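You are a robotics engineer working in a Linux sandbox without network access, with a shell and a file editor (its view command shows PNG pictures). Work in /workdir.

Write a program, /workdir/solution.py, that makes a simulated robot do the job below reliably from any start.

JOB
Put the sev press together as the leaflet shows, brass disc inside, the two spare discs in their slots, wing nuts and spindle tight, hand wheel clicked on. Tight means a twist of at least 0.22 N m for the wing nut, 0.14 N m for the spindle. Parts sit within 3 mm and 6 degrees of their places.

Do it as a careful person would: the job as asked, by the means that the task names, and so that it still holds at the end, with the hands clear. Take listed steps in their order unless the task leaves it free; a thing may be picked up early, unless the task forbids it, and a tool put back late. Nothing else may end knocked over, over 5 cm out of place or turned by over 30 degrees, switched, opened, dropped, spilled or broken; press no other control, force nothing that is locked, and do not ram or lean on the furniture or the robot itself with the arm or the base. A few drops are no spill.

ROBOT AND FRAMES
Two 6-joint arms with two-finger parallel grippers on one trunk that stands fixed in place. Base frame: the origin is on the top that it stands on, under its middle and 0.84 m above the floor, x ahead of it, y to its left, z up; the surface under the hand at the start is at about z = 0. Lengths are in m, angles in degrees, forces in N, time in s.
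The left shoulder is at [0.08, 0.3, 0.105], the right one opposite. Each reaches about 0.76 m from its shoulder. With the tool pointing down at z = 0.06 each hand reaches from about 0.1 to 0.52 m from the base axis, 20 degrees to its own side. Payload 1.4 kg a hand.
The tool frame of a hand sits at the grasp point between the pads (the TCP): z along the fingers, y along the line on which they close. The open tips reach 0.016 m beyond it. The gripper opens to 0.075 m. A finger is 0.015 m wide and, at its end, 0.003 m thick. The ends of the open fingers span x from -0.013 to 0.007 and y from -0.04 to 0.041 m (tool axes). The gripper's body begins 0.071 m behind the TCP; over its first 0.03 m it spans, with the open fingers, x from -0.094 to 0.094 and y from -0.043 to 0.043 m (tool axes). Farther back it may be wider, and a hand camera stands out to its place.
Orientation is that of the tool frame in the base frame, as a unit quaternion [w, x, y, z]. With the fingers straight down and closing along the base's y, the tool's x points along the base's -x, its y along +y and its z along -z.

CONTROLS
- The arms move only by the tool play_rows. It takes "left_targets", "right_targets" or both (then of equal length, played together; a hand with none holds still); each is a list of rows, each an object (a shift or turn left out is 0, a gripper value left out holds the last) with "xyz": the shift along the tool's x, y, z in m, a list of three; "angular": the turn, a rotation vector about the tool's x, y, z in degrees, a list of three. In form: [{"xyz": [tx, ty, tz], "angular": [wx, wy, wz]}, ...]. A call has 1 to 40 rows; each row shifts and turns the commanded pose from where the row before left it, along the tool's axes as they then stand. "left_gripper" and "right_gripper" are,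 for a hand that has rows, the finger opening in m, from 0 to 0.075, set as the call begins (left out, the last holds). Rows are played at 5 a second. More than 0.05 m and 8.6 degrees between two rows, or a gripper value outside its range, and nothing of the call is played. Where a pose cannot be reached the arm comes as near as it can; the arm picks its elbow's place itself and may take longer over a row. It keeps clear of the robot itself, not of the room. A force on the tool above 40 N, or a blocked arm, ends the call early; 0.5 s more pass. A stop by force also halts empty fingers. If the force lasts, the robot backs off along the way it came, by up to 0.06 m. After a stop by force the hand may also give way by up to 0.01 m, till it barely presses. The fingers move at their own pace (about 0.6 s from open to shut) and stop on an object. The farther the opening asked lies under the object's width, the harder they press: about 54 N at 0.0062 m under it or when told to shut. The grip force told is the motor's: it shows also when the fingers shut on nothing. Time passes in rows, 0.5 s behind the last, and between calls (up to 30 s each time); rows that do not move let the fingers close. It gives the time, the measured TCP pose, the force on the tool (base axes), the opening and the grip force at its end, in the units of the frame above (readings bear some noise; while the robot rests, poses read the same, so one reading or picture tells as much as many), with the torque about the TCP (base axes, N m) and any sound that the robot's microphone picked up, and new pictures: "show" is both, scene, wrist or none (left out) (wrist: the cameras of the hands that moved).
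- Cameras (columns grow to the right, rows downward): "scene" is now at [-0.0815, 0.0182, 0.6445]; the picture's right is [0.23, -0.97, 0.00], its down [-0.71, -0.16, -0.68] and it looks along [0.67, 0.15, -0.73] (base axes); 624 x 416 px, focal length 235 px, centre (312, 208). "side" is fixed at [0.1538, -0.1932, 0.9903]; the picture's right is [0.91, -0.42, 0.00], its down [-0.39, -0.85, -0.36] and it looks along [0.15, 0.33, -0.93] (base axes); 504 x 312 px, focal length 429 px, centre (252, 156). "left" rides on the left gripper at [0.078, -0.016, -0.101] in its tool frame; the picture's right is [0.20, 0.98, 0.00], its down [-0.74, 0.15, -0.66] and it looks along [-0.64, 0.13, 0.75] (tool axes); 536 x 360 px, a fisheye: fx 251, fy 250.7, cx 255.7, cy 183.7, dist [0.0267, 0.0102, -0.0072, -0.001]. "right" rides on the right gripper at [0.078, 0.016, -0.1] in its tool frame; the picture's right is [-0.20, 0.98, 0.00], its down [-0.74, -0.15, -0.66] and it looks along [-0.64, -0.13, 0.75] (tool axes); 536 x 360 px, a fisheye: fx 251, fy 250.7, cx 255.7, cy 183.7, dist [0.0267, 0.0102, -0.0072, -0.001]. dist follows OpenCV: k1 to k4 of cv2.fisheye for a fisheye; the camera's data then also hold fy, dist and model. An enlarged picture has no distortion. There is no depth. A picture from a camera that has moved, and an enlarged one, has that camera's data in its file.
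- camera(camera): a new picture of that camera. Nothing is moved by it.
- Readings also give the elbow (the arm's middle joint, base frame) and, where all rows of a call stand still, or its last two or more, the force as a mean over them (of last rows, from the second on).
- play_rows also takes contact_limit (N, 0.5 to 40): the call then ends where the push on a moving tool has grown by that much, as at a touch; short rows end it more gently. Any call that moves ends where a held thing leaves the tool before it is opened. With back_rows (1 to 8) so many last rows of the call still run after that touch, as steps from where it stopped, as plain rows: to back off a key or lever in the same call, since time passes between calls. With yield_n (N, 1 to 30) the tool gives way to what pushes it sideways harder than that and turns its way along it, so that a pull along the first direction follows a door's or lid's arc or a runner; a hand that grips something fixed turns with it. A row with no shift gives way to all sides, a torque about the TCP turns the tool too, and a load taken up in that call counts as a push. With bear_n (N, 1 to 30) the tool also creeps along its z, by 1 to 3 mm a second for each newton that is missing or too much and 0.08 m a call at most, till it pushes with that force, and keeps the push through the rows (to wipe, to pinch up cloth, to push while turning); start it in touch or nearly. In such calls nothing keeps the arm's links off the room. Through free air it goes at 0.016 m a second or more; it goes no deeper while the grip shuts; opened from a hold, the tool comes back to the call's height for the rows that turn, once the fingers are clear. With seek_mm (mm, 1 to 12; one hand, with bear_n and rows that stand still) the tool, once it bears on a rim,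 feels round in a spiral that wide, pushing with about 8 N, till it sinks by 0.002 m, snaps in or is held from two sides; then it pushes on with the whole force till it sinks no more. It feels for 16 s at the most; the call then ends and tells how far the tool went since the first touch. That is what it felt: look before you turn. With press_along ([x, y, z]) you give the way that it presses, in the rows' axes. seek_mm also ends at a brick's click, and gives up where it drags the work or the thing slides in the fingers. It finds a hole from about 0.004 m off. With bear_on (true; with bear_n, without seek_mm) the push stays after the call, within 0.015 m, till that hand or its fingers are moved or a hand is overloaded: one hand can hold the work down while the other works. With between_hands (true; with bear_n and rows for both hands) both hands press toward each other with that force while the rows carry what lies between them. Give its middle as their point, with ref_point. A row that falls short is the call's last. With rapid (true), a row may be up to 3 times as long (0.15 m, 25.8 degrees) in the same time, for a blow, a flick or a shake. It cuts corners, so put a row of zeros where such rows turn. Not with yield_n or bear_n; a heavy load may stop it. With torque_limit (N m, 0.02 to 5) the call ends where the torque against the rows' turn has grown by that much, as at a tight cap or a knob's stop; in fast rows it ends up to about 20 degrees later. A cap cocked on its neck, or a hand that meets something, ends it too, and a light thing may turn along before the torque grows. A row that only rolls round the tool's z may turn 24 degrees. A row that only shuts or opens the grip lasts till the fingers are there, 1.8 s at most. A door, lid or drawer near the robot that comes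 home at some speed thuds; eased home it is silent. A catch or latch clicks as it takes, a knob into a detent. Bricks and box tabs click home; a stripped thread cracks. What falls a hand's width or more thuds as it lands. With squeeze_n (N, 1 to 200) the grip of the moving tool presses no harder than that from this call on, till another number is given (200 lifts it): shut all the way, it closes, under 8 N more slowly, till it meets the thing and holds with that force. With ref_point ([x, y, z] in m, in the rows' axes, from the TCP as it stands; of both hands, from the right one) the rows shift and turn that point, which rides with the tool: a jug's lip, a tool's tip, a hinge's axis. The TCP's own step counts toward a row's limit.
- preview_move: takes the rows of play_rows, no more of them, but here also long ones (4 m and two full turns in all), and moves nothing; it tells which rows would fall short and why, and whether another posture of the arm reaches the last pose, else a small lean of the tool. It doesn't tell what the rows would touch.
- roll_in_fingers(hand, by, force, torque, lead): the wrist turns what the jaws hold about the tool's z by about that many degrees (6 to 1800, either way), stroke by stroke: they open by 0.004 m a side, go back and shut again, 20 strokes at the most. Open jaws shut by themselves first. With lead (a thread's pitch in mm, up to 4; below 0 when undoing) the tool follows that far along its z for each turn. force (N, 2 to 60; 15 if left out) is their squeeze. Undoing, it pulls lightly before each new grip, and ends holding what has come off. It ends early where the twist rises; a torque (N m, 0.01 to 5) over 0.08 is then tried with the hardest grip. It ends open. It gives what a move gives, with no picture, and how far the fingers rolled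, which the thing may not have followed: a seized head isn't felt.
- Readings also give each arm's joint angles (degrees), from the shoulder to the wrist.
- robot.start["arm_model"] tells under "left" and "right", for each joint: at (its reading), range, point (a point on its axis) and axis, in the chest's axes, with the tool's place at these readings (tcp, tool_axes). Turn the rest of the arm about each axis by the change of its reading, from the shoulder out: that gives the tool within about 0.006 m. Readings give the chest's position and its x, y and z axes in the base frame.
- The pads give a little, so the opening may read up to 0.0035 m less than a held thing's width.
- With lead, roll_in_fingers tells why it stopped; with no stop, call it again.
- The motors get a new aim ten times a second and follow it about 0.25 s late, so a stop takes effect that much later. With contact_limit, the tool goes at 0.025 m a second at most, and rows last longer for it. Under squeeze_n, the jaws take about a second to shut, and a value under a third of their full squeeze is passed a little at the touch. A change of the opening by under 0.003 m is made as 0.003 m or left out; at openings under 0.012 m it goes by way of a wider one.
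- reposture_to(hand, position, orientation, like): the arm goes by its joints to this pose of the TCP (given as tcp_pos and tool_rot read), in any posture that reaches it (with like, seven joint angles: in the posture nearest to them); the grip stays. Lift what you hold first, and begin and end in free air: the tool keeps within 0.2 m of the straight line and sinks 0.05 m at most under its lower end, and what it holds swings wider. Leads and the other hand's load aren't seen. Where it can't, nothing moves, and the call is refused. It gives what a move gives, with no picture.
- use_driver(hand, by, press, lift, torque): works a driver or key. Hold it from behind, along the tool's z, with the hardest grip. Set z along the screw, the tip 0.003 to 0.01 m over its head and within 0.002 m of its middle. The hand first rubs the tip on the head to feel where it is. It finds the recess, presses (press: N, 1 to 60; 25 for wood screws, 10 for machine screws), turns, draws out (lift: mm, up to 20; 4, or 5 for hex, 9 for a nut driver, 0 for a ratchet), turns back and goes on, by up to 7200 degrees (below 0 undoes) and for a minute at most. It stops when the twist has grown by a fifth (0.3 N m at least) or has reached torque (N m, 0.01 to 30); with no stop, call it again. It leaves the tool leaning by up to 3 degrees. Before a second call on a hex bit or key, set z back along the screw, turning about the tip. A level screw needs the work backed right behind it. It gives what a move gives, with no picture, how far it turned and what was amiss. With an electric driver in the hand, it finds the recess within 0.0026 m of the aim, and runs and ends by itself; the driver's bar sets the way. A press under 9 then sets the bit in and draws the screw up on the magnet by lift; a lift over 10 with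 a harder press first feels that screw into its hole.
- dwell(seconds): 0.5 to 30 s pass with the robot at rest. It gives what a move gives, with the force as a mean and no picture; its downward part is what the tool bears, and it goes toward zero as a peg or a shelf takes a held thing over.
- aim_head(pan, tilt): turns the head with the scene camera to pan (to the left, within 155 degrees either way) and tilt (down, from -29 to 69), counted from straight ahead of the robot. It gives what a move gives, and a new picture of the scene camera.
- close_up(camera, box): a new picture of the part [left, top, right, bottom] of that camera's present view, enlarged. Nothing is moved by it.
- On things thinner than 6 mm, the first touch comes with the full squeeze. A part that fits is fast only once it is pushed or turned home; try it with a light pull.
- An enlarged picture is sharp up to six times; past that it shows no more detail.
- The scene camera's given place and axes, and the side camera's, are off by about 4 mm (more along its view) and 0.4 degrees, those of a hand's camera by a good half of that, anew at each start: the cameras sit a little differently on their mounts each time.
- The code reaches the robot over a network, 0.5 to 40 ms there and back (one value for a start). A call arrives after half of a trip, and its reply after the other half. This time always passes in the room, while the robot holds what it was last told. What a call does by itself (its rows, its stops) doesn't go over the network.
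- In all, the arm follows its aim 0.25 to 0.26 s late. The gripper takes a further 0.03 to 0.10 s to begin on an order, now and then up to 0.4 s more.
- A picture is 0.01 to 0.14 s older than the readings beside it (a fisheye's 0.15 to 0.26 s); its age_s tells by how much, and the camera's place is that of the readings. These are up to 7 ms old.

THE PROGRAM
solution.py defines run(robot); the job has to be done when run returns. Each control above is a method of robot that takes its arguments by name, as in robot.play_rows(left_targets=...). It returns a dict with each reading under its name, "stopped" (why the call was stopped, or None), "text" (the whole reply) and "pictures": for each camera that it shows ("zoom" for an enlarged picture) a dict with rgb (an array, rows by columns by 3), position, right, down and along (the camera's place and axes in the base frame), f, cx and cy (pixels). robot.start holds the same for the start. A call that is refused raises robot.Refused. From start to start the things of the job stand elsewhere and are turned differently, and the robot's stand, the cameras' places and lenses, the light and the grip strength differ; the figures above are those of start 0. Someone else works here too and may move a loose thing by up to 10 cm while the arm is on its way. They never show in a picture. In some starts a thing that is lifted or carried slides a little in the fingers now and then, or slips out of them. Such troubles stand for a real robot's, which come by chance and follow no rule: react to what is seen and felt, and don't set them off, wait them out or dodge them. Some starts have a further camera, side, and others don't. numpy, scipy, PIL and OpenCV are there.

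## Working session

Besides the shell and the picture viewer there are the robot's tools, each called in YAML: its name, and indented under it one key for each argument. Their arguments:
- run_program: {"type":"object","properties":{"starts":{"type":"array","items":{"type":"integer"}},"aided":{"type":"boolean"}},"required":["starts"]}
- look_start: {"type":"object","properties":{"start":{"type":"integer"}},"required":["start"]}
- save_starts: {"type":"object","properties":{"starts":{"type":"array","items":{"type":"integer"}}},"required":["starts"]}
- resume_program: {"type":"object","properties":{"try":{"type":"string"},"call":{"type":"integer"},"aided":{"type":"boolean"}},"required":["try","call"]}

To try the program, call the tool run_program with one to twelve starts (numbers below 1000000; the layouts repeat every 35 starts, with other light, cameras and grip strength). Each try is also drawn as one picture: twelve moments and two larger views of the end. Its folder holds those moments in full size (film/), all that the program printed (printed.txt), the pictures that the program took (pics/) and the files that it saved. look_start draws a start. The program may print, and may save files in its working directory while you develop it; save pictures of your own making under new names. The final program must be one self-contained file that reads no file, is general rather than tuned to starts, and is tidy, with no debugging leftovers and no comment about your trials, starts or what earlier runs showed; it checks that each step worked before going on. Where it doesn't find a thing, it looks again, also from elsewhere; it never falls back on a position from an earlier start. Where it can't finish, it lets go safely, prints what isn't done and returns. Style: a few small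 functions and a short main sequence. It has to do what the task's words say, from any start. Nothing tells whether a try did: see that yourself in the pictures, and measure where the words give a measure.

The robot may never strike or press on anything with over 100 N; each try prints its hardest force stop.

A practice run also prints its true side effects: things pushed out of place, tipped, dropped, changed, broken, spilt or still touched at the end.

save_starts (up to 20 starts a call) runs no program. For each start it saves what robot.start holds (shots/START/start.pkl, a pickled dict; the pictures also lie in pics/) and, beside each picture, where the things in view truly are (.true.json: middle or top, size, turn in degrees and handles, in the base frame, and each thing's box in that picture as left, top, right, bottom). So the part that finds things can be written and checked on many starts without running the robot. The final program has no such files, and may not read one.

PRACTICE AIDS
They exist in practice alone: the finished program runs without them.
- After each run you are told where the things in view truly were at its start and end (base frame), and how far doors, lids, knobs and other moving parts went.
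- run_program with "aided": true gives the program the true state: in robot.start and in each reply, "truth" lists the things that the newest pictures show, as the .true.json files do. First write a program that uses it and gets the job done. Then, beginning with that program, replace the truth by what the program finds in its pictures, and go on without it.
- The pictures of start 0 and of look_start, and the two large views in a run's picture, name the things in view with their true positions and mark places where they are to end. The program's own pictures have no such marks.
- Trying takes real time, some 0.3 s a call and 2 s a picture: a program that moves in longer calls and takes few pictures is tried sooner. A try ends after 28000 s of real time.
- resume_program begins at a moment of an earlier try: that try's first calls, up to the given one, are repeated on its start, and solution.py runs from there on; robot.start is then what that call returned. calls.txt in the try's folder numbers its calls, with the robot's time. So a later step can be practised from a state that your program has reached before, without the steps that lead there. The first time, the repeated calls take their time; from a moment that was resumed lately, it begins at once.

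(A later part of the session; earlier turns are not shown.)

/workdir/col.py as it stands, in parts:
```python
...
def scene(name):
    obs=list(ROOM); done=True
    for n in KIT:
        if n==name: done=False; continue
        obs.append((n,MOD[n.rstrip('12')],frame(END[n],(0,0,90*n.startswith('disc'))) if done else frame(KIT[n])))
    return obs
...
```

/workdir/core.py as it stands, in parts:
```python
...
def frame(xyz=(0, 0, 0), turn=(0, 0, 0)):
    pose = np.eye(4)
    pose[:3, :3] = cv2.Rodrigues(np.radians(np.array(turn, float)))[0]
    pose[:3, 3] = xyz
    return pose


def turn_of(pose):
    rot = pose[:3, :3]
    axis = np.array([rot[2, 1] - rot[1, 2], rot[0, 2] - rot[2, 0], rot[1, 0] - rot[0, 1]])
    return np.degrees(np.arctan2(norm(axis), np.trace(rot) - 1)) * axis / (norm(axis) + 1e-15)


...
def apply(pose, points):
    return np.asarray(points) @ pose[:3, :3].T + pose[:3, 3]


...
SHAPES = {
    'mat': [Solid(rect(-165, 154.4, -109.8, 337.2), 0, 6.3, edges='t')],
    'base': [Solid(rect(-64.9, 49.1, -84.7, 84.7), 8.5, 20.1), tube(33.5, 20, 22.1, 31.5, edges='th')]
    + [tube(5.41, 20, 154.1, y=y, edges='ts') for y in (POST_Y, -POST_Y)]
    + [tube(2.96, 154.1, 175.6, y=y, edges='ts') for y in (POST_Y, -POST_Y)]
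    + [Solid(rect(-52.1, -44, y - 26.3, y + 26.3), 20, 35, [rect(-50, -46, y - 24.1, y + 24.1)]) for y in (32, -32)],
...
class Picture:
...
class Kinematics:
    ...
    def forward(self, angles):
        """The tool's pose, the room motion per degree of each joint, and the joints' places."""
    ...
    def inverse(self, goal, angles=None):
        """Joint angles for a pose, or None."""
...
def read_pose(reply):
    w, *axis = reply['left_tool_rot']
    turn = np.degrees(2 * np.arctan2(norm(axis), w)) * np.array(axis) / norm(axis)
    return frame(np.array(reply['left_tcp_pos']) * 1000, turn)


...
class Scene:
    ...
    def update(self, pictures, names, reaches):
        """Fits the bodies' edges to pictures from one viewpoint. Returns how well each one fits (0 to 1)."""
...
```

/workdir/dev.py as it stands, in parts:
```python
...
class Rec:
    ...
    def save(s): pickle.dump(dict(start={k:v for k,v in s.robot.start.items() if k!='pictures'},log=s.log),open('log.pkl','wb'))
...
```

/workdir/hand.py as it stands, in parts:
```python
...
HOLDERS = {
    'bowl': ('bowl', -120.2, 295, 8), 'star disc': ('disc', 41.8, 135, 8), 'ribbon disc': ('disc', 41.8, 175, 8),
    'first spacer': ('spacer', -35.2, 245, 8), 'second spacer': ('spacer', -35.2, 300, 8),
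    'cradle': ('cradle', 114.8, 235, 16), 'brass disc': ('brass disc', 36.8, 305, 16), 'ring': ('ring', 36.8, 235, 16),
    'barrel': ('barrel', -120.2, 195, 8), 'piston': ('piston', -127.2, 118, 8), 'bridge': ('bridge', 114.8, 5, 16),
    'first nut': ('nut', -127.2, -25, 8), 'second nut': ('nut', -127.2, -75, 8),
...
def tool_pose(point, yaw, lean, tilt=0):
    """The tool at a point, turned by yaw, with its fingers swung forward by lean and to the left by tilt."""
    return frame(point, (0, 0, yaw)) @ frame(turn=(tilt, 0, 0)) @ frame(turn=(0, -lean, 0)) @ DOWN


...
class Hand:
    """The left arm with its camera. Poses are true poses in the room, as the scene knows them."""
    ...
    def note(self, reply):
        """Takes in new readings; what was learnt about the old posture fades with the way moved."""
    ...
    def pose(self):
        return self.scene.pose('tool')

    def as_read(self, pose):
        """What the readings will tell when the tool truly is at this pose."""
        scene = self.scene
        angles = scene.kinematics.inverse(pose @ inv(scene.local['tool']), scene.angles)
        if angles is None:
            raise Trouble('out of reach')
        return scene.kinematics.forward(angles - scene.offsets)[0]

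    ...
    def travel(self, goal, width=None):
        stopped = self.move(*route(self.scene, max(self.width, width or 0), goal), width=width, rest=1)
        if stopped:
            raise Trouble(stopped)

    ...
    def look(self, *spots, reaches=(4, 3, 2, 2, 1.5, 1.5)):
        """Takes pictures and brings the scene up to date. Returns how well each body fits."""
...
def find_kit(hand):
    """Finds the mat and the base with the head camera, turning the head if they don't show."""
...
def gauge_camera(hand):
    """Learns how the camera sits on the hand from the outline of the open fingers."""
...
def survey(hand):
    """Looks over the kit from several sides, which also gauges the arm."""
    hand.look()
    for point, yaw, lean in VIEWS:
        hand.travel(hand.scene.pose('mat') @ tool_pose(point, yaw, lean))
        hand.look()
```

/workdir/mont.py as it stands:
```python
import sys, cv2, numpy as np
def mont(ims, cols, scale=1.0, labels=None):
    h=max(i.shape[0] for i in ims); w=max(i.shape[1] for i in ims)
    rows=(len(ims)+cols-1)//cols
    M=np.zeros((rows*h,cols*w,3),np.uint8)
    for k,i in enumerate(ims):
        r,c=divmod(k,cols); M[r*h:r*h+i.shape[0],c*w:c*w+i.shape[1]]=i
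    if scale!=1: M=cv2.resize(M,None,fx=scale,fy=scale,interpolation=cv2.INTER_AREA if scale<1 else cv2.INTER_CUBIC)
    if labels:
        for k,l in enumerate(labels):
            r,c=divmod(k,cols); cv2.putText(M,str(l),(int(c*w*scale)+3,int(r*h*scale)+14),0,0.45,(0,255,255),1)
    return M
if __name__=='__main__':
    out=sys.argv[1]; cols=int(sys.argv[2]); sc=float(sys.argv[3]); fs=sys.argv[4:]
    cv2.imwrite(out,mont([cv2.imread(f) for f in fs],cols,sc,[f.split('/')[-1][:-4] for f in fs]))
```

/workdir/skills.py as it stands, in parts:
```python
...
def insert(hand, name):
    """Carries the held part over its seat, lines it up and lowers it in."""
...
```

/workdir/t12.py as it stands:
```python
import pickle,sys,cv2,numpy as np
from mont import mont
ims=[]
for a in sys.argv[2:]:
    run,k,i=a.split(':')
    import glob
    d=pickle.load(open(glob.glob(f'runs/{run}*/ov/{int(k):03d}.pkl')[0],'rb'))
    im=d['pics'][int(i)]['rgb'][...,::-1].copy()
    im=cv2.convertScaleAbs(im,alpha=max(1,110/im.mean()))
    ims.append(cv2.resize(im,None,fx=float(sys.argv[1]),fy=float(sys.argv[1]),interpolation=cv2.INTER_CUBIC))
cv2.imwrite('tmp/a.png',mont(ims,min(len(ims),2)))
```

View /workdir/tmp/a.png

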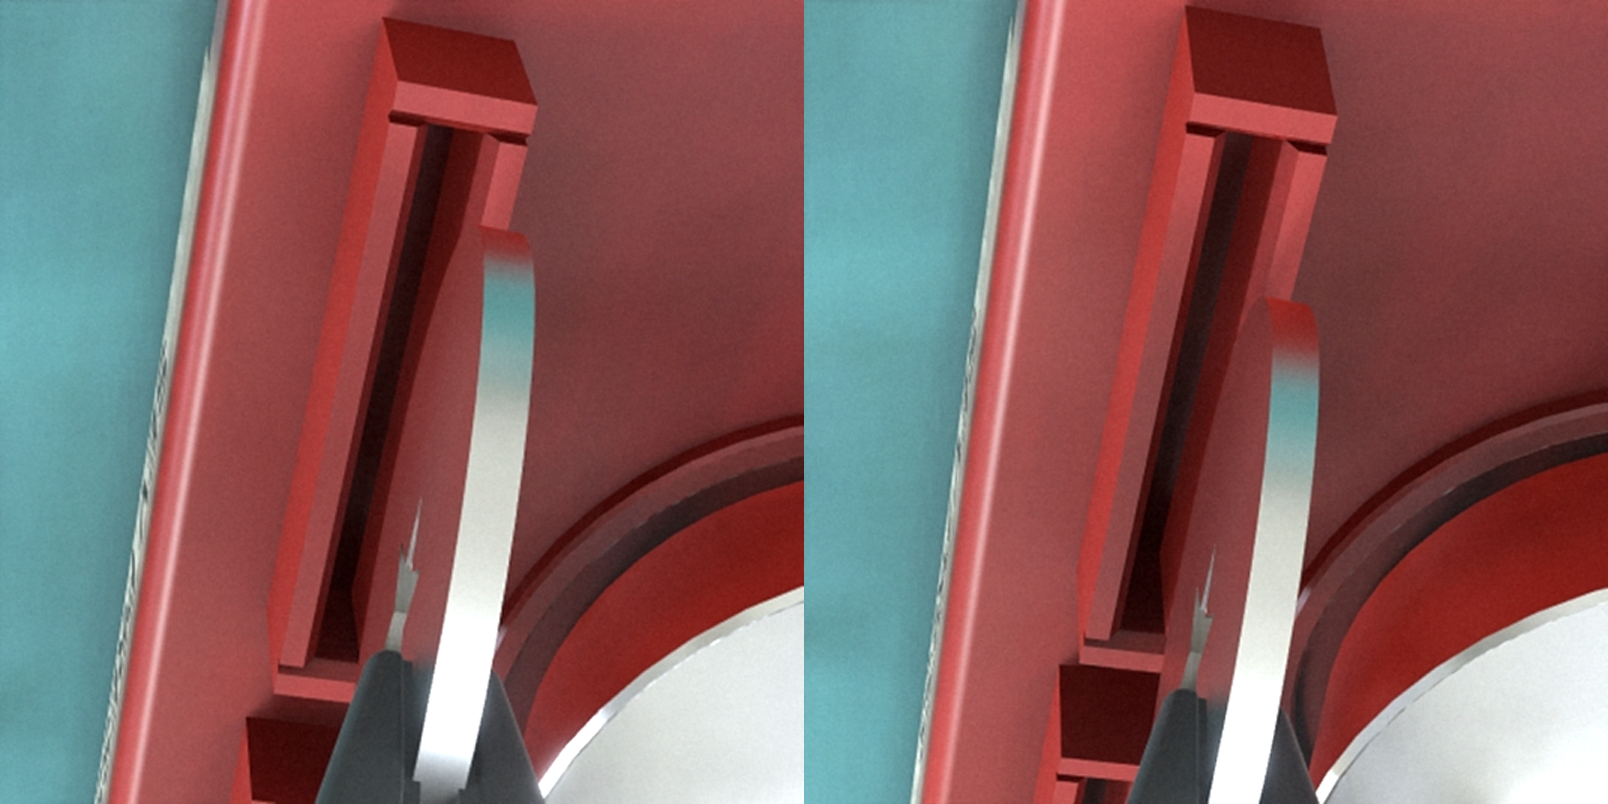

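```bash
cd /workdir; cat > off.py <<'E'
# offline: redo a look, back-project pixels
import pickle,glob,sys
from hand import *
import hand as H
np.set_printoptions(precision=2,suppress=True,linewidth=200)
def redo(run,k,update=True,fix=None):
    d=pickle.load(open(glob.glob(f'runs/{run}*/ov/{int(k):03d}.pkl')[0],'rb'))
    h=Hand.__new__(Hand); vars(h).update(pickle.loads(d['before']))
    S=h.scene
    S.shape['base']=SHAPES['base']
    for n in HOLDERS:
        if n in S.shape: S.shape[n]=SHAPES[HOLDERS[n][0]]
    pics=[Picture(p) for p in d['pics']]
    h.pictures=lambda *a: pics; h.seen=pics
    if fix: fix(h)
    if update: Hand.look(h,**d['kw'])
    return h,pics
def ray(h,pic,uv,to='base'):
    C=inv(h.scene.pose(to))@h.scene.pose('camera'); d=pic.data
    v=np.array([(uv[0]-d['cx'])/d['f'],(uv[1]-d['cy'])/d['f'],1]); return C[:3,3],C[:3,:3]@v
def at_z(h,pic,uv,z,to='base'):
    o,v=ray(h,pic,uv,to); return o+v*(z-o[2])/v[2]
def over(h,pic,uv,xy,to='base'):
    o,v=ray(h,pic,uv,to); t=((np.array(xy)-o[:2])@v[:2])/(v[:2]@v[:2]); return o+v*t
E
cat > t13.py <<'E'
from off import *
h,p=redo('012',14); P=p[2]
for uv in [(384,17),(514,40),(266,606)]: print(at_z(h,P,np.array(uv)/1.5,20.1))
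a=at_z(h,P,np.array((384,17))/1.5,20.1); b=at_z(h,P,np.array((514,40))/1.5,20.1)
print(over(h,P,np.array((394,81))/1.5,a[:2]),over(h,P,np.array((537,104))/1.5,b[:2]))
for z in (35,36):
  print(z)
  for uv in [(394,81),(537,104),(390,110),(533,135),(275,674),(272,694)]: print(at_z(h,P,np.array(uv)/1.5,z))
for z in (34,35):
  print(z)
  for uv in [(390,122),(420,125),(498,143),(527,147),(484,135),(279,665),(305,667)]: print(at_z(h,P,np.array(uv)/1.5,z))
for uv in [(428,125),(450,130)]: print(at_z(h,P,np.array(uv)/1.5,20.1))
print(inv(h.scene.pose('base'))@h.scene.pose('camera'))
E
python t13.py
```

```text
[-53.63  57.55  20.1 ]
[-43.53  57.65  20.1 ]
[-53.62   5.45  20.1 ]
[-54.03  57.36  32.55] [-43.56  57.63  32.75]
35
[-54.44  58.2   35.  ]
[-44.09  58.4   35.  ]
[-54.3   56.18  35.  ]
[-43.82  56.22  35.  ]
[-54.12   8.19  35.  ]
[-54.02   6.16  35.  ]
36
[-54.61  58.55  36.  ]
[-44.32  58.75  36.  ]
[-54.47  56.54  36.  ]
[-44.06  56.57  36.  ]
[-54.29   8.85  36.  ]
[-54.19   6.83  36.  ]
34
[-53.96  54.99  34.  ]
[-51.79  55.15  34.  ]
[-45.95  54.86  34.  ]
[-43.8   54.94  34.  ]
[-47.09  55.25  34.  ]
[-53.77   8.48  34.  ]
[-51.55   8.6   34.  ]
35
[-54.13  55.35  35.  ]
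[-51.98  55.51  35.  ]
[-46.17  55.22  35.  ]
[-44.03  55.3   35.  ]
[-47.3   55.61  35.  ]
[-53.94   9.13  35.  ]
[-51.74   9.25  35.  ]
[-48.6   50.21  20.1 ]
[-46.82  50.13  20.1 ]
[[  0.97   0.09   0.21 -81.63]
 [  0.21  -0.73  -0.65 113.5 ]
 [  0.1    0.68  -0.73 194.75]
 [  0.     0.     0.     1.  ]]
```

```bash
cd /workdir; ls runs/012_start9/film; tail -3 runs/012_start9/calls.txt | cut -c1-600; python -c "
import cv2,glob
f=sorted(glob.glob('runs/012_start9/film/*'))
for x in f[-3:]: print(x,cv2.imread(x).shape if x.endswith(('png','jpg')) else '')"
```

```text
00_0s.png
01_12s.png
02_22s.png
03_33s.png
04_43s.png
05_57s.png
06_72s.png
07_83s.png
08_94s.png
09_105s.png
10_117s.png
11_128s.png
158 125.2 s play_rows
159 126.0 s play_rows
160 128.1 s play_rows
runs/012_start9/film/09_105s.png (400, 640, 3)
runs/012_start9/film/10_117s.png (400, 640, 3)
runs/012_start9/film/11_128s.png (400, 640, 3)
```

View /workdir/runs/012_start9/film.png

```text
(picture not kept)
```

```bash
cd /workdir; python - <<'E'
import cv2,pickle,numpy as np
a=cv2.imread('runs/012_start9/film/11_128s.png')[130:290,270:470]; a=cv2.resize(a,None,fx=4,fy=4,interpolation=cv2.INTER_CUBIC); a=cv2.convertScaleAbs(a,alpha=1.6)
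d=pickle.load(open('runs/012_start9/ov/018.pkl','rb')); b=d['pics'][0]['rgb'][...,::-1][140:360,120:500]; b=cv2.resize(b,None,fx=2.9,fy=2.91,interpolation=cv2.INTER_CUBIC)[:640]; b=cv2.convertScaleAbs(b,alpha=1.6)
cv2.imwrite('tmp/a.png',np.hstack([a,b]))
E
```

```text
(no output)
```

View /workdir/tmp/a.png

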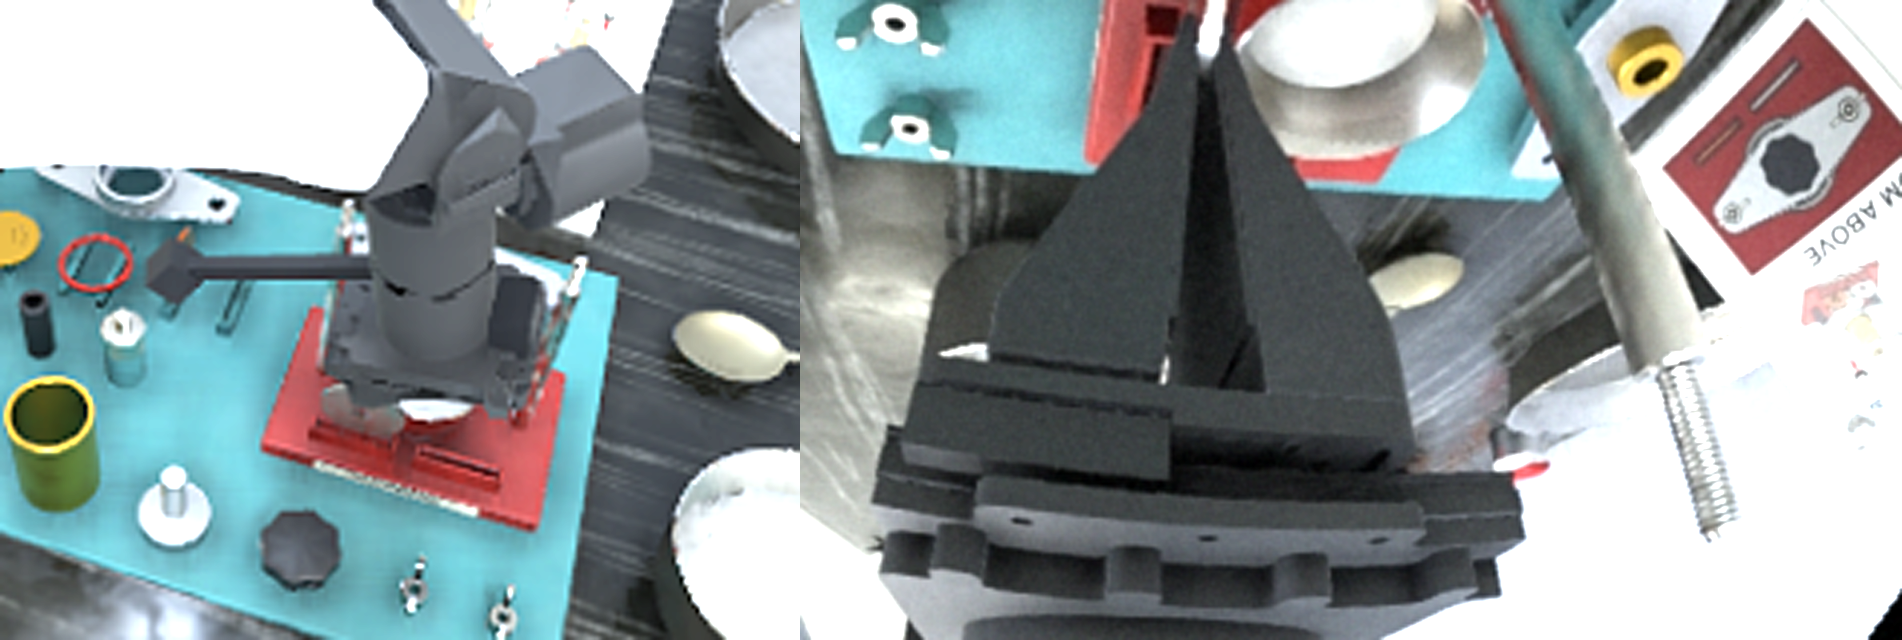

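```bash
cd /workdir; cat > solution.py <<'E'
import sys; sys.path.insert(0,'/workdir')
from dbg import *
from skills import *
def run(robot):
    LOG=[]
    class P2(Proxy):
        def __getattr__(s,k):
            def f(**a):
                s.n+=1; r=getattr(s.r,k)(**a)
                if k in('play_rows','dwell'): LOG.append((k,a,{q:v for q,v in r.items() if q not in('pictures',)}))
                return f and r
            return f
    h=Hand(P2(robot)); find_kit(h); gauge_camera(h); survey(h); S=h.scene
    B=lambda: S.pose('base')
    for pt,yaw,lean in [((-48,30,100),-90,0),((-75,0,60),0,25),((-70,30,70),-45,25)]:
        h.travel(B()@tool_pose(pt,yaw,lean),75)
        h.look((apply(B(),(-49,32,30)),40),(apply(B(),(-49,-32,30)),40),(apply(B(),(0,0,22)),45))
    rng=np.random.default_rng(1)
    for pt,yaw,lean in [((-60,30,110),-30,10),((-30,20,215),-40,28)]:
        G=B()@tool_pose(pt,yaw,lean); h.travel(G,30); C=h.as_read(G); prev=C
        for i in range(45):
            a=[0.5,1,2,4][i%4] if i<36 else 6
            nxt=frame(rng.normal(size=3)*a)@(prev if i%6 else C)@frame(turn=rng.normal(size=3)*a*.1)
            st=inv(prev)@nxt; prev=nxt
            h.note(h.robot.play_rows(left_targets=[{'xyz':list(st[:3,3]/1000),'angular':list(turn_of(st))}]))
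            if i%5==4: h.note(h.robot.play_rows(left_targets=[{}]*(1 if i%10==4 else 8)))
    pickle.dump((LOG,{k:v for k,v in robot.start.items() if k!='pictures'}),open('log2.pkl','wb'))
    print(LOG[-1][2]['text'])
E
```

```text
(no output)
```

run_program:
  starts: [12]

```text
start 12: the program ran to its end; ended at 111 s after 134 calls; force stops 0; side effects: none; picture: runs/013_start12/film.png
truly, at the start (base frame, m): press base middle [0.365, 0.19, 0.092], turned -90.0 degrees; catch bowl middle [0.255, 0.486, 0.021], turned -90.0 degrees; black spacer middle [0.34, 0.49, 0.033], turned -90.0 degrees; black spacer middle [0.339, 0.435, 0.033], turned -90.0 degrees; disc cradle middle [0.489, 0.424, 0.026], turned -90.0 degrees; brass sev disc middle [0.412, 0.494, 0.018], turned -90.0 degrees; steel star disc middle [0.416, 0.324, 0.033], turned 180.0 degrees; copper ribbon disc middle [0.416, 0.364, 0.033], turned 180.0 degrees; red sealing ring middle [0.411, 0.424, 0.018], turned -90.0 degrees; brass barrel middle [0.254, 0.386, 0.043], turned -90.0 degrees; piston middle [0.247, 0.309, 0.035], turned -90.0 degrees; top bridge middle [0.488, 0.194, 0.025], turned -90.0 degrees; wing nut middle [0.246, 0.166, 0.018], turned 0.0 degrees; wing nut middle [0.245, 0.116, 0.018], turned 0.0 degrees; spindle middle [0.339, 0.375, 0.039], turned -90.0 degrees; black hand wheel middle [0.246, 0.233, 0.02], turned -90.0 degrees
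truly, at the end (base frame, m): press base middle [0.365, 0.19, 0.092], turned -90.0 degrees; catch bowl middle [0.255, 0.486, 0.021], turned -90.0 degrees; black spacer middle [0.34, 0.49, 0.033], turned -90.0 degrees; black spacer middle [0.339, 0.435, 0.033], turned -90.0 degrees; disc cradle middle [0.489, 0.424, 0.026], turned -90.0 degrees; brass sev disc middle [0.412, 0.494, 0.018], turned -90.0 degrees; steel star disc middle [0.416, 0.324, 0.033], turned 180.0 degrees; copper ribbon disc middle [0.416, 0.364, 0.033], turned 180.0 degrees; red sealing ring middle [0.411, 0.424, 0.018], turned -90.0 degrees; brass barrel middle [0.254, 0.386, 0.043], turned -90.0 degrees; piston middle [0.247, 0.309, 0.035], turned -90.0 degrees; top bridge middle [0.488, 0.194, 0.025], turned -90.0 degrees; wing nut middle [0.246, 0.166, 0.018], turned 0.0 degrees; wing nut middle [0.245, 0.116, 0.018], turned 0.0 degrees; spindle middle [0.339, 0.375, 0.039], turned -90.0 degrees; black hand wheel middle [0.246, 0.233, 0.02], turned -90.0 degrees
time: 110.8
left_tcp_pos: [0.3235, 0.2019, 0.2234]
left_tool_rot: [0.223, 0.33, 0.914, -0.081]
left_wrist_force: [-0.7, 0.5, -0.3]
left_mean force: [-0.29, 0.06, -0.21]
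left_wrist_torque: [0.01, -0.01, 0.03]
left_grip_width: 0.0302
left_grip_force: 0.0
left_joint angles: [17.5, -8.9, 0.0, 91.3, 71.9, 79.9, -20.0]
left_elbow: [0.04, 0.3061, 0.366]
right_tcp_pos: [0.3997, -0.297, 0.1267]
right_tool_rot: [-0.01, 0.0, 1.0, 0.002]
right_wrist_force: [0.1, -0.3, -0.2]
right_mean force: [-0.09, 0.2, 0.05]
right_wrist_torque: [-0.02, 0.0, 0.01]
right_grip_width: 0.075
right_grip_force: 0.2
right_joint angles: [0.3, 26.3, 0.0, 71.9, 82.9, 89.8, 0.4]
right_elbow: [0.1969, -0.2989, 0.3421]
left joints allow a turn about the tool's z of: [100.0, -150.0]
chest position: [-0.0001, 0.0, 0.1051]
chest axes: [[1.0, 0.0, 0.0], [0.0, 1.0, 0.0], [0.0, 0.0, 1.0]]
head pan, tilt: [35.2, 57.3]
```

```bash
cd /workdir; cat > t14.py <<'E'
from off import *
LOG,st=pickle.load(open('runs/013_start12/log2.pkl','rb'))
K=Kinematics(st); C=read_pose(st); q=K.home; rows=[]
for k,a,r in LOG:
    for row in a['left_targets']:
        C=C@frame(np.array(row.get('xyz',(0,0,0)))*1000,row.get('angular',(0,0,0)))
    qc=K.inverse(C,q); q=K.inverse(read_pose(r),qc)
    rows.append(np.r_[len(a['left_targets']),r['time'],qc,q,(read_pose(r)-C)[:3,3]])
R=np.array(rows); np.save('tmp/R.npy',R)
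for i in range(1,62):
    print(i,int(R[i,0]),'dcmd',' '.join(f'{x:6.2f}' for x in R[i,2:8]-R[i-1,2:8]),'| moved',' '.join(f'{x:6.2f}' for x in R[i,8:14]-R[i-1,8:14]),'| err',' '.join(f'{x:5.2f}' for x in R[i,8:14]-R[i,2:8]),'|',' '.join(f'{x:4.1f}' for x in R[i,14:]))
E
python t14.py
```

```text
1 6 dcmd  21.31 -15.16   5.82   1.93  -6.08 -12.89 | moved  21.02 -15.32   5.87   1.87  -6.37 -12.63 | err -0.04  0.30  0.11 -0.34  0.05  0.12 |  1.6  0.4 -1.6
2 6 dcmd  30.72   2.94   9.54  -8.52   2.40  -0.26 | moved  30.51   2.51   8.94  -7.73   2.08  -0.34 | err -0.25 -0.13 -0.49  0.45 -0.26  0.03 | -0.1  0.3  2.5
3 7 dcmd  -2.21   9.50   3.49  -6.53   4.82 -27.44 | moved  -1.85   6.55   1.92  -5.65   4.56 -27.57 | err  0.11 -3.07 -2.05  1.33 -0.52 -0.09 |  2.4 -3.3 22.1
4 16 dcmd   2.67 -14.62  28.07 -32.57  11.88  91.09 | moved   2.35 -11.80  30.08 -34.08  12.09  90.83 | err -0.21 -0.26 -0.04 -0.18 -0.31 -0.36 |  1.1 -0.3  1.3
5 9 dcmd -12.92  -4.99  -2.80   4.67 -24.23 -53.29 | moved -12.75  -5.25  -2.68   5.09 -24.16 -52.96 | err -0.04 -0.51  0.09  0.24 -0.23 -0.03 | -1.2 -0.2  1.5
6 8 dcmd   3.27  13.08 -21.72  20.11  10.35  16.40 | moved   3.49  13.16 -21.71  20.07  10.59  16.65 | err  0.18 -0.43  0.09  0.20  0.01  0.23 | -1.6 -0.5  1.4
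7 1 dcmd  -0.04   0.04  -0.07   0.07   0.06  -0.07 | moved   0.00  -0.00   0.00  -0.00  -0.00   0.00 | err  0.22 -0.47  0.17  0.13 -0.06  0.29 | -1.8 -0.9  1.3
8 1 dcmd  -0.09  -0.15   0.06   0.10  -0.04  -0.14 | moved  -0.02  -0.01   0.01   0.00  -0.00  -0.02 | err  0.29 -0.33  0.11  0.04 -0.02  0.41 | -1.2 -1.4  0.9
9 1 dcmd   0.08  -0.24   0.45  -0.19  -0.10   0.14 | moved   0.01  -0.10   0.32  -0.23   0.00   0.01 | err  0.22 -0.18 -0.02  0.00  0.09  0.29 | -0.2 -1.0  0.9
10 1 dcmd   0.59  -0.13   0.13   0.48   0.29   0.17 | moved   0.32  -0.22   0.22   0.36   0.10  -0.14 | err -0.05 -0.27  0.06 -0.12 -0.10 -0.02 |  0.2 -0.1  0.8
11 1 dcmd   0.29  -0.21   0.22  -0.01   0.07   0.28 | moved   0.29  -0.22   0.23  -0.02   0.05   0.29 | err -0.05 -0.28  0.08 -0.13 -0.12 -0.01 |  0.1 -0.2  0.8
12 1 dcmd  -0.00  -0.00   0.00  -0.00  -0.00  -0.00 | moved   0.12   0.00  -0.03   0.01   0.01  -0.02 | err  0.07 -0.28  0.05 -0.11 -0.12 -0.03 |  0.0 -0.7  0.9
13 1 dcmd  -0.03   0.61  -0.51  -0.00  -0.20  -0.10 | moved  -0.24   0.35  -0.14   0.10  -0.51  -0.06 | err -0.14 -0.53  0.42 -0.01 -0.43  0.01 | -2.0  0.0  0.4
14 1 dcmd  -0.15  -0.13  -0.16  -0.62  -0.03   0.51 | moved   0.08   0.13  -0.22  -0.47   0.32   0.39 | err  0.08 -0.28  0.36  0.13 -0.08 -0.11 | -2.3  0.2 -0.4
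15 1 dcmd   0.70   0.24  -0.14  -0.09   0.09   0.89 | moved   0.46   0.42  -0.16  -0.17  -0.04   0.58 | err -0.15 -0.09  0.34  0.05 -0.21 -0.42 | -1.5  1.0 -1.1
16 1 dcmd  -0.08   0.06  -0.09   0.07   0.03  -0.06 | moved   0.00  -0.00   0.00  -0.00   0.00   0.00 | err -0.07 -0.15  0.43 -0.02 -0.24 -0.37 | -1.8  0.5 -1.3
17 1 dcmd   0.13   0.13  -0.34   0.08   0.01   0.16 | moved   0.19   0.22  -0.54   0.08   0.05   0.19 | err -0.01 -0.06  0.23 -0.01 -0.19 -0.34 | -1.0  0.1 -0.8
18 8 dcmd   0.00  -0.00  -0.00  -0.00   0.00   0.00 | moved   0.02   0.01  -0.01  -0.00   0.00   0.02 | err  0.01 -0.05  0.22 -0.01 -0.19 -0.33 | -1.0 -0.0 -0.8
19 1 dcmd   0.01   0.02   0.43  -0.44   0.23   0.10 | moved   0.23   0.00   0.23  -0.56   0.35   0.68 | err  0.24 -0.07  0.02 -0.13 -0.07  0.26 | -0.1 -1.6  0.2
20 1 dcmd  -0.68   0.56   0.95  -1.00  -0.15  -0.57 | moved  -0.59   0.54   0.57  -0.41  -0.17  -0.58 | err  0.33 -0.10 -0.36  0.46 -0.09  0.25 | -0.9 -1.8  2.0
21 1 dcmd  -0.80  -0.92  -0.85   1.58  -0.31  -1.32 | moved  -0.75  -0.25  -0.38   1.14   0.03  -1.21 | err  0.39  0.57  0.11  0.02  0.26  0.36 | -1.0 -1.1 -2.9
22 1 dcmd   0.05  -0.15  -0.03   0.02  -0.04   0.17 | moved  -0.00  -0.15  -0.01   0.16  -0.00  -0.00 | err  0.34  0.56  0.13  0.16  0.29  0.19 | -1.5 -0.4 -3.0
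23 1 dcmd  -0.35   0.37  -0.07  -0.20  -0.05  -0.45 | moved  -0.31   0.06  -0.11  -0.17  -0.03  -0.31 | err  0.38  0.26  0.09  0.19  0.31  0.33 | -1.5 -0.7 -1.5
24 1 dcmd  -0.00   0.00   0.00  -0.00  -0.00  -0.00 | moved   0.02   0.01  -0.01  -0.00   0.00   0.02 | err  0.40  0.26  0.09  0.18  0.31  0.35 | -1.5 -0.8 -1.5
25 1 dcmd  -0.45   1.06  -0.96   0.31   0.10   0.45 | moved  -0.60   0.59  -0.77   0.06  -0.15   0.11 | err  0.25 -0.21  0.28 -0.07  0.07  0.01 | -1.2 -0.6 -0.3
26 1 dcmd  -0.01  -0.03   0.19  -0.19  -0.02  -0.05 | moved   0.01   0.03  -0.05   0.02   0.00   0.01 | err  0.27 -0.15  0.04  0.15  0.09  0.07 | -1.1 -0.8  0.5
27 1 dcmd  -0.17  -0.16  -0.12   0.20  -0.08  -0.02 | moved  -0.08   0.00  -0.00  -0.00  -0.00   0.04 | err  0.37  0.01  0.16 -0.06  0.17  0.13 | -0.8 -1.1 -0.7
28 1 dcmd   0.85  -0.26   0.51  -0.52   0.09  -0.44 | moved   0.19  -0.06  -0.01  -0.17  -0.36  -0.61 | err -0.29  0.20 -0.37  0.29 -0.28 -0.05 |  0.6  0.4  0.7
29 1 dcmd  -0.13  -0.28   0.93  -1.02  -0.28  -0.39 | moved   0.25  -0.47   1.10  -1.20   0.16  -0.12 | err  0.09  0.02 -0.19  0.10  0.16  0.22 |  0.4 -0.3  0.8
30 8 dcmd   0.00  -0.00   0.00  -0.00  -0.00   0.00 | moved   0.01  -0.02   0.02   0.00   0.00   0.01 | err  0.10 -0.00 -0.17  0.10  0.16  0.23 |  0.3 -0.3  0.8
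31 1 dcmd   0.09   0.35  -0.07  -0.16   0.01   0.13 | moved   0.10   0.02   0.26  -0.51  -0.09   0.00 | err  0.11 -0.34  0.16 -0.25  0.06  0.10 |  0.2 -0.5  0.8
32 1 dcmd  -0.00  -0.32   0.51  -0.23   0.04  -0.05 | moved   0.04  -0.04   0.27   0.01   0.10   0.02 | err  0.15 -0.06 -0.08 -0.01  0.13  0.17 |  0.3 -0.6  0.6
33 1 dcmd   0.01  -0.28   0.36  -0.17   0.16   0.20 | moved  -0.03   0.04   0.16  -0.10  -0.13  -0.02 | err  0.12  0.26 -0.28  0.06 -0.16 -0.04 |  0.7 -1.2  0.1
34 1 dcmd   0.52   0.48   0.52  -0.94  -0.49   0.53 | moved   0.56   0.20   0.57  -0.70  -0.13   0.68 | err  0.16 -0.02 -0.23  0.30  0.20  0.11 | -0.3 -0.1  1.1
35 1 dcmd  -0.30  -0.59  -1.90   2.86   0.61  -0.02 | moved  -0.42  -0.22  -1.64   2.70   0.12  -0.16 | err  0.04  0.35  0.04  0.15 -0.29 -0.04 | -1.0 -0.7 -1.6
36 1 dcmd   0.00  -0.00  -0.00   0.00   0.00   0.00 | moved   0.05  -0.01   0.03  -0.02   0.01   0.04 | err  0.09  0.34  0.06  0.12 -0.28  0.01 | -1.1 -0.9 -1.7
37 1 dcmd   0.13   0.17   0.07  -0.30   0.11  -0.03 | moved   0.32   0.01   0.06  -0.18   0.28   0.16 | err  0.27  0.18  0.06  0.25 -0.11  0.19 | -1.8 -1.2 -1.0
38 1 dcmd   0.10  -0.27   1.24  -0.80   0.05   0.14 | moved  -0.09  -0.38   1.19  -0.82  -0.01   0.02 | err  0.08  0.07  0.01  0.23 -0.16  0.07 | -1.2 -0.5 -0.3
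39 1 dcmd  -0.08   0.13  -0.75   1.45  -0.15  -0.18 | moved  -0.04   0.03  -0.60   1.28   0.06  -0.03 | err  0.11 -0.03  0.15  0.06  0.04  0.23 | -1.1 -0.2 -0.5
40 1 dcmd   0.03  -0.06   0.06  -0.01  -0.00   0.02 | moved  -0.00  -0.00   0.00  -0.00  -0.00  -0.00 | err  0.08  0.02  0.09  0.07  0.04  0.21 | -0.8 -0.2 -0.5
41 1 dcmd   0.04  -0.36   0.48  -0.08   0.13  -0.09 | moved   0.03  -0.17   0.23  -0.07   0.01   0.03 | err  0.07  0.21 -0.16  0.08 -0.09  0.33 |  0.1 -0.9 -0.2
42 8 dcmd   0.00   0.00  -0.00   0.00   0.00   0.00 | moved  -0.01   0.11  -0.10   0.11  -0.01  -0.01 | err  0.07  0.32 -0.26  0.19 -0.10  0.32 |  0.1 -0.9 -0.2
43 1 dcmd  -0.71   0.76  -1.09  -0.39  -0.74  -0.18 | moved  -0.52   0.22  -0.70  -0.25  -0.60  -0.49 | err  0.26 -0.22  0.13  0.34  0.04  0.01 | -2.3 -0.4  0.4
44 1 dcmd   0.14  -0.72   2.13  -1.58  -0.07  -0.34 | moved  -0.07  -0.12   1.75  -1.87  -0.23  -0.15 | err  0.05  0.39 -0.25  0.04 -0.12  0.20 |  0.6 -1.0 -0.6
45 1 dcmd   0.29   0.23  -0.22   0.03   0.14   0.28 | moved   0.35   0.09  -0.09   0.10   0.16   0.33 | err  0.11  0.25 -0.11  0.12 -0.09  0.26 | -0.3 -0.9 -0.6
46 1 dcmd   0.05   0.08  -0.50   0.34  -0.21   0.01 | moved  -0.01  -0.03  -0.26   0.30  -0.01  -0.12 | err  0.06  0.14  0.12  0.08  0.11  0.13 | -0.9  0.2 -1.1
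47 1 dcmd  -0.15  -0.34   0.91  -0.69  -0.43  -0.09 | moved  -0.08  -0.16   0.43  -0.51  -0.22  -0.05 | err  0.13  0.32 -0.36  0.26  0.31  0.16 |  0.5 -0.0  0.2
48 1 dcmd   0.00   0.00   0.00  -0.00   0.00  -0.00 | moved   0.08  -0.03   0.12  -0.09   0.01   0.08 | err  0.21  0.28 -0.23  0.16  0.32  0.24 |  0.2 -0.3 -0.2
49 1 dcmd   0.43   0.54  -0.31  -0.34   0.29   0.89 | moved   0.27   0.19  -0.10  -0.47  -0.01   0.61 | err  0.05 -0.06 -0.02  0.03  0.02 -0.04 | -0.1 -0.1  0.4
50 1 dcmd   0.17  -0.85  -0.92   1.76   0.92  -0.51 | moved   0.08  -0.21  -0.95   1.67   0.50  -0.45 | err -0.04  0.58 -0.05 -0.05 -0.39  0.01 |  0.1 -1.1 -2.3
51 1 dcmd   0.45  -1.02   1.90  -1.69   0.27   0.15 | moved   0.43  -1.14   1.52  -1.27   0.49   0.40 | err -0.06  0.46 -0.43  0.36 -0.17  0.26 |  0.3 -0.5 -0.1
52 1 dcmd   1.02  -1.28   0.72   0.34  -0.08   2.22 | moved   1.08  -1.33   0.79   0.00  -0.13   1.91 | err -0.00  0.42 -0.37  0.02 -0.22 -0.05 |  1.3 -1.1 -0.1
53 1 dcmd  -0.93   0.27   1.68  -2.29  -0.69  -0.22 | moved  -0.42   0.04   1.77  -2.17  -0.22   0.08 | err  0.51  0.19 -0.28  0.14  0.25  0.26 |  0.1 -1.9  0.5
54 8 dcmd   0.00  -0.00  -0.00   0.00   0.00   0.00 | moved  -0.02  -0.01  -0.01   0.02  -0.00  -0.02 | err  0.49  0.18 -0.30  0.16  0.25  0.24 |  0.1 -1.8  0.6
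55 1 dcmd   0.79   1.07  -1.29   1.17   1.24   1.11 | moved   0.35   0.76  -0.65   0.75   0.70   0.74 | err  0.05 -0.13  0.34 -0.25 -0.29 -0.13 | -0.8 -0.7 -0.9
56 1 dcmd  -0.21  -2.30   2.62  -0.51  -0.26  -0.17 | moved  -0.11  -1.67   2.02  -0.11  -0.04  -0.08 | err  0.15  0.49 -0.27  0.15 -0.08 -0.04 |  0.3 -1.0 -0.8
57 1 dcmd  -0.67   3.90  -7.63   3.93  -0.14  -2.24 | moved  -0.71   3.17  -6.79   3.21   0.03  -2.02 | err  0.11 -0.23  0.57 -0.58  0.09  0.17 | -0.3 -0.3 -1.5
58 1 dcmd  -0.32  -0.18   1.36  -2.16  -0.59   0.32 | moved  -0.13   0.03   0.80  -1.68  -0.49   0.26 | err  0.31 -0.02  0.01 -0.10  0.19  0.11 |  0.0 -1.1  0.0
59 1 dcmd   1.52   1.14  -1.16   0.52   0.40   2.02 | moved   1.43   1.22  -1.03   0.58   0.35   1.86 | err  0.22  0.07  0.14 -0.04  0.14 -0.05 | -0.6 -0.4 -0.9
60 1 dcmd   0.00   0.00  -0.00   0.00   0.00   0.00 | moved  -0.02  -0.09   0.07  -0.09   0.01  -0.02 | err  0.20 -0.03  0.21 -0.13  0.15 -0.07 | -0.5 -0.3 -0.8
61 5 dcmd  -6.19  -6.54 -16.53   8.55 -10.30 -14.84 | moved  -6.17  -6.58 -15.90   8.25 -10.23 -14.72 | err  0.22 -0.06  0.84 -0.43  0.23  0.05 | -0.8 -0.3 -3.7
```

```bash
cd /workdir; cat > t15.py <<'E'
from off import *
LOG,st=pickle.load(open('runs/013_start12/log2.pkl','rb'))
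K=Kinematics(st); R=np.load('tmp/R.npy')
J=np.array([np.array(r['left_joint angles'])[[0,1,3,4,5,6]] for k,a,r in LOG])
D=[]
for (k,a,r),j in zip(LOG,J):
    P=read_pose(r); F=K.forward(j)[0]; D.append(np.r_[(P-F)[:3,3],F[:3,:3]@turn_of(inv(F)@P)])
D=np.array(D)
print('reading - FK(joints): mean/sd low',D[7:60].mean(0),D[7:60].std(0)); print('high',D[62:].mean(0),D[62:].std(0))
E=J-R[:,2:8]
for i in range(7,40):
    print(i,int(R[i,0]),'dcmd',' '.join(f'{x:6.2f}' for x in R[i,2:8]-R[i-1,2:8]),'| moved',' '.join(f'{x:5.1f}' for x in J[i]-J[i-1]),'| err',' '.join(f'{x:5.2f}' for x in E[i]-E[7:60].mean(0)),'|',D[i]-D[7:60].mean(0))
E
python t15.py
```

```text
reading - FK(joints): mean/sd low [ 0.08  0.04 -0.11 -0.    0.    0.01] [0.2  0.2  0.17 0.05 0.07 0.05]
high [ 0.13  0.06  0.01 -0.01 -0.02  0.01] [0.17 0.2  0.23 0.06 0.07 0.07]
7 1 dcmd  -0.04   0.04  -0.07   0.07   0.06  -0.07 | moved   0.0   0.0   0.0   0.0   0.0   0.0 | err  0.04 -0.62  0.26 -0.01 -0.02  0.18 | [ 0.05 -0.31  0.04 -0.    0.08 -0.03]
8 1 dcmd  -0.09  -0.15   0.06   0.10  -0.04  -0.14 | moved   0.0   0.0   0.0   0.0   0.0   0.0 | err  0.13 -0.47  0.20 -0.10  0.02  0.32 | [ 0.05 -0.21  0.04 -0.    0.08 -0.03]
9 1 dcmd   0.08  -0.24   0.45  -0.19  -0.10   0.14 | moved   0.0   0.0   0.3  -0.2   0.0   0.0 | err  0.05 -0.23  0.04 -0.12  0.12  0.18 | [ 0.03 -0.27  0.36 -0.03 -0.02 -0.03]
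10 1 dcmd   0.59  -0.13   0.13   0.48   0.29   0.17 | moved   0.4  -0.2   0.1   0.4   0.1   0.0 | err -0.14 -0.29  0.01 -0.20 -0.07  0.02 | [-0.14  0.31 -0.07  0.01  0.02 -0.09]
11 1 dcmd   0.29  -0.21   0.22  -0.01   0.07   0.28 | moved   0.2  -0.2   0.2   0.0   0.0   0.2 | err -0.23 -0.29 -0.01 -0.18 -0.14 -0.06 | [-0.31  0.02 -0.13  0.04  0.01 -0.09]
12 1 dcmd  -0.00  -0.00   0.00  -0.00  -0.00  -0.00 | moved   0.2   0.1   0.0   0.0   0.0   0.0 | err -0.03 -0.19 -0.01 -0.18 -0.14 -0.06 | [-0.13  0.38  0.38  0.02 -0.1  -0.02]
13 1 dcmd  -0.03   0.61  -0.51  -0.00  -0.20  -0.10 | moved  -0.2   0.2  -0.1   0.1  -0.4  -0.1 | err -0.20 -0.60  0.40 -0.08 -0.34 -0.06 | [-0.02  0.17 -0.1  -0.06  0.05  0.03]
14 1 dcmd  -0.15  -0.13  -0.16  -0.62  -0.03   0.51 | moved   0.0   0.2  -0.3  -0.4   0.2   0.4 | err -0.05 -0.27  0.26  0.14 -0.11 -0.17 | [-0.08  0.18 -0.15  0.03 -0.05 -0.03]
15 1 dcmd   0.70   0.24  -0.14  -0.09   0.09   0.89 | moved   0.5   0.3   0.0  -0.3   0.1   0.6 | err -0.25 -0.21  0.40 -0.07 -0.10 -0.46 | [ 0.06 -0.08  0.03 -0.06  0.07 -0.04]
16 1 dcmd  -0.08   0.06  -0.09   0.07   0.03  -0.06 | moved   0.0   0.0   0.0   0.0   0.0   0.0 | err -0.17 -0.26  0.49 -0.14 -0.13 -0.40 | [ 0.06 -0.08  0.03 -0.06  0.07 -0.04]
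17 1 dcmd   0.13   0.13  -0.34   0.08   0.01   0.16 | moved   0.1   0.3  -0.6   0.1   0.0   0.1 | err -0.20 -0.09  0.23 -0.12 -0.14 -0.47 | [-0.25 -0.31  0.09 -0.04  0.03 -0.03]
18 8 dcmd   0.00  -0.00  -0.00  -0.00   0.00   0.00 | moved   0.1   0.0   0.0   0.0   0.0   0.1 | err -0.10 -0.09  0.23 -0.12 -0.14 -0.37 | [-0.06  0.1   0.09 -0.02  0.02 -0.03]
19 1 dcmd   0.01   0.02   0.43  -0.44   0.23   0.10 | moved   0.2   0.0   0.2  -0.5   0.4   0.6 | err  0.09 -0.12  0.00 -0.18  0.03  0.13 | [-0.08 -0.29 -0.04 -0.09  0.02  0.01]
20 1 dcmd  -0.68   0.56   0.95  -1.00  -0.15  -0.57 | moved  -0.6   0.5   0.6  -0.4  -0.2  -0.6 | err  0.18 -0.18 -0.35  0.42 -0.01  0.10 | [ 0.09 -0.36 -0.05 -0.07  0.01  0.02]
21 1 dcmd  -0.80  -0.92  -0.85   1.58  -0.31  -1.32 | moved  -0.8  -0.3  -0.4   1.1  -0.1  -1.2 | err  0.18  0.44  0.10 -0.06  0.20  0.22 | [-0.11 -0.13 -0.32  0.08  0.07 -0.02]
22 1 dcmd   0.05  -0.15  -0.03   0.02  -0.04   0.17 | moved   0.0   0.0  -0.1   0.2   0.0   0.0 | err  0.14  0.58  0.04  0.12  0.24  0.05 | [-0.33 -0.06 -0.07  0.05 -0.03 -0.02]
23 1 dcmd  -0.35   0.37  -0.07  -0.20  -0.05  -0.45 | moved  -0.3   0.0   0.0  -0.1   0.0  -0.3 | err  0.19  0.21  0.11  0.22  0.29  0.20 | [ 0.44 -0.35  0.14 -0.01 -0.13 -0.02]
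24 1 dcmd  -0.00   0.00   0.00  -0.00  -0.00  -0.00 | moved   0.0   0.0   0.0   0.0   0.0   0.0 | err  0.19  0.21  0.11  0.22  0.29  0.20 | [ 0.44 -0.45  0.14 -0.01 -0.13 -0.02]
25 1 dcmd  -0.45   1.06  -0.96   0.31   0.10   0.45 | moved  -0.5   0.7  -0.9   0.1  -0.1   0.2 | err  0.14 -0.15  0.17  0.00  0.09 -0.05 | [ 0.18  0.08  0.05 -0.05 -0.14 -0.01]
26 1 dcmd  -0.01  -0.03   0.19  -0.19  -0.02  -0.05 | moved   0.0   0.0   0.0   0.0   0.0   0.0 | err  0.15 -0.12 -0.02  0.19  0.11  0.00 | [ 0.28 -0.02  0.15 -0.05 -0.14 -0.01]
27 1 dcmd  -0.17  -0.16  -0.12   0.20  -0.08  -0.02 | moved  -0.1   0.0   0.0   0.0   0.0   0.0 | err  0.22  0.04  0.10 -0.01  0.19  0.02 | [ 0.24 -0.17  0.15 -0.06 -0.14  0.  ]
28 1 dcmd   0.85  -0.26   0.51  -0.52   0.09  -0.44 | moved   0.3  -0.1   0.0  -0.3  -0.3  -0.5 | err -0.33  0.19 -0.41  0.21 -0.20 -0.04 | [-0.08  0.35  0.04 -0.06  0.02 -0.01]
29 1 dcmd  -0.13  -0.28   0.93  -1.02  -0.28  -0.39 | moved   0.1  -0.5   1.1  -1.2   0.0  -0.3 | err -0.09 -0.03 -0.23  0.03  0.09  0.04 | [-0.2   0.02 -0.1   0.08  0.01  0.05]
30 8 dcmd   0.00  -0.00   0.00  -0.00  -0.00   0.00 | moved   0.0   0.0   0.0   0.0   0.0   0.1 | err -0.09 -0.02 -0.23  0.03  0.09  0.14 | [-0.27  0.08 -0.1   0.09  0.   -0.05]
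31 1 dcmd   0.09   0.35  -0.07  -0.16   0.01   0.13 | moved   0.2   0.0   0.3  -0.5   0.0   0.0 | err  0.02 -0.38  0.14 -0.32  0.08  0.01 | [ 0.01  0.21  0.01 -0.   -0.    0.03]
32 1 dcmd  -0.00  -0.32   0.51  -0.23   0.04  -0.05 | moved   0.0   0.0   0.3   0.0   0.0   0.0 | err  0.02 -0.06 -0.08 -0.08  0.03  0.06 | [ 0.13  0.28  0.33  0.07 -0.09  0.04]
33 1 dcmd   0.01  -0.28   0.36  -0.17   0.16   0.20 | moved   0.0   0.0   0.1  -0.1   0.0   0.0 | err  0.01  0.22 -0.33 -0.01 -0.12 -0.14 | [-0.23  0.17 -0.13 -0.01  0.05  0.02]
34 1 dcmd   0.52   0.48   0.52  -0.94  -0.49   0.53 | moved   0.5   0.2   0.6  -0.7  -0.2   0.6 | err -0.01 -0.06 -0.26  0.23  0.16 -0.07 | [-0.15  0.01 -0.03  0.04  0.01  0.06]
35 1 dcmd  -0.30  -0.59  -1.90   2.86   0.61  -0.02 | moved  -0.3  -0.3  -1.5   2.6   0.2   0.0 | err -0.01  0.23  0.15 -0.03 -0.24 -0.05 | [ 0.21  0.34  0.26 -0.    0.05  0.  ]
36 1 dcmd   0.00  -0.00  -0.00   0.00   0.00   0.00 | moved   0.0   0.0   0.0   0.0   0.0   0.1 | err -0.01  0.23  0.15 -0.03 -0.24  0.05 | [ 0.14  0.21  0.16  0.01  0.04 -0.1 ]
37 1 dcmd   0.13   0.17   0.07  -0.30   0.11  -0.03 | moved   0.3   0.1   0.0  -0.1   0.3   0.0 | err  0.16  0.16  0.08  0.17 -0.05  0.08 | [ 0.09 -0.06  0.28 -0.07 -0.04  0.04]
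38 1 dcmd   0.10  -0.27   1.24  -0.80   0.05   0.14 | moved  -0.1  -0.5   1.2  -0.9   0.0   0.0 | err -0.04 -0.07  0.04  0.07 -0.09 -0.06 | [-0.24 -0.04 -0.2  -0.01  0.15  0.05]
39 1 dcmd  -0.08   0.13  -0.75   1.45  -0.15  -0.18 | moved  -0.1   0.1  -0.6   1.4  -0.1  -0.1 | err -0.06 -0.10  0.19  0.02 -0.05  0.02 | [ 0.31 -0.07  0.13  0.06 -0.08  0.08]
```

```bash
cd /workdir; python t12.py 1.5 013:6:1 013:6:3 013:7:1 013:7:3
```

```text
(no output)
```

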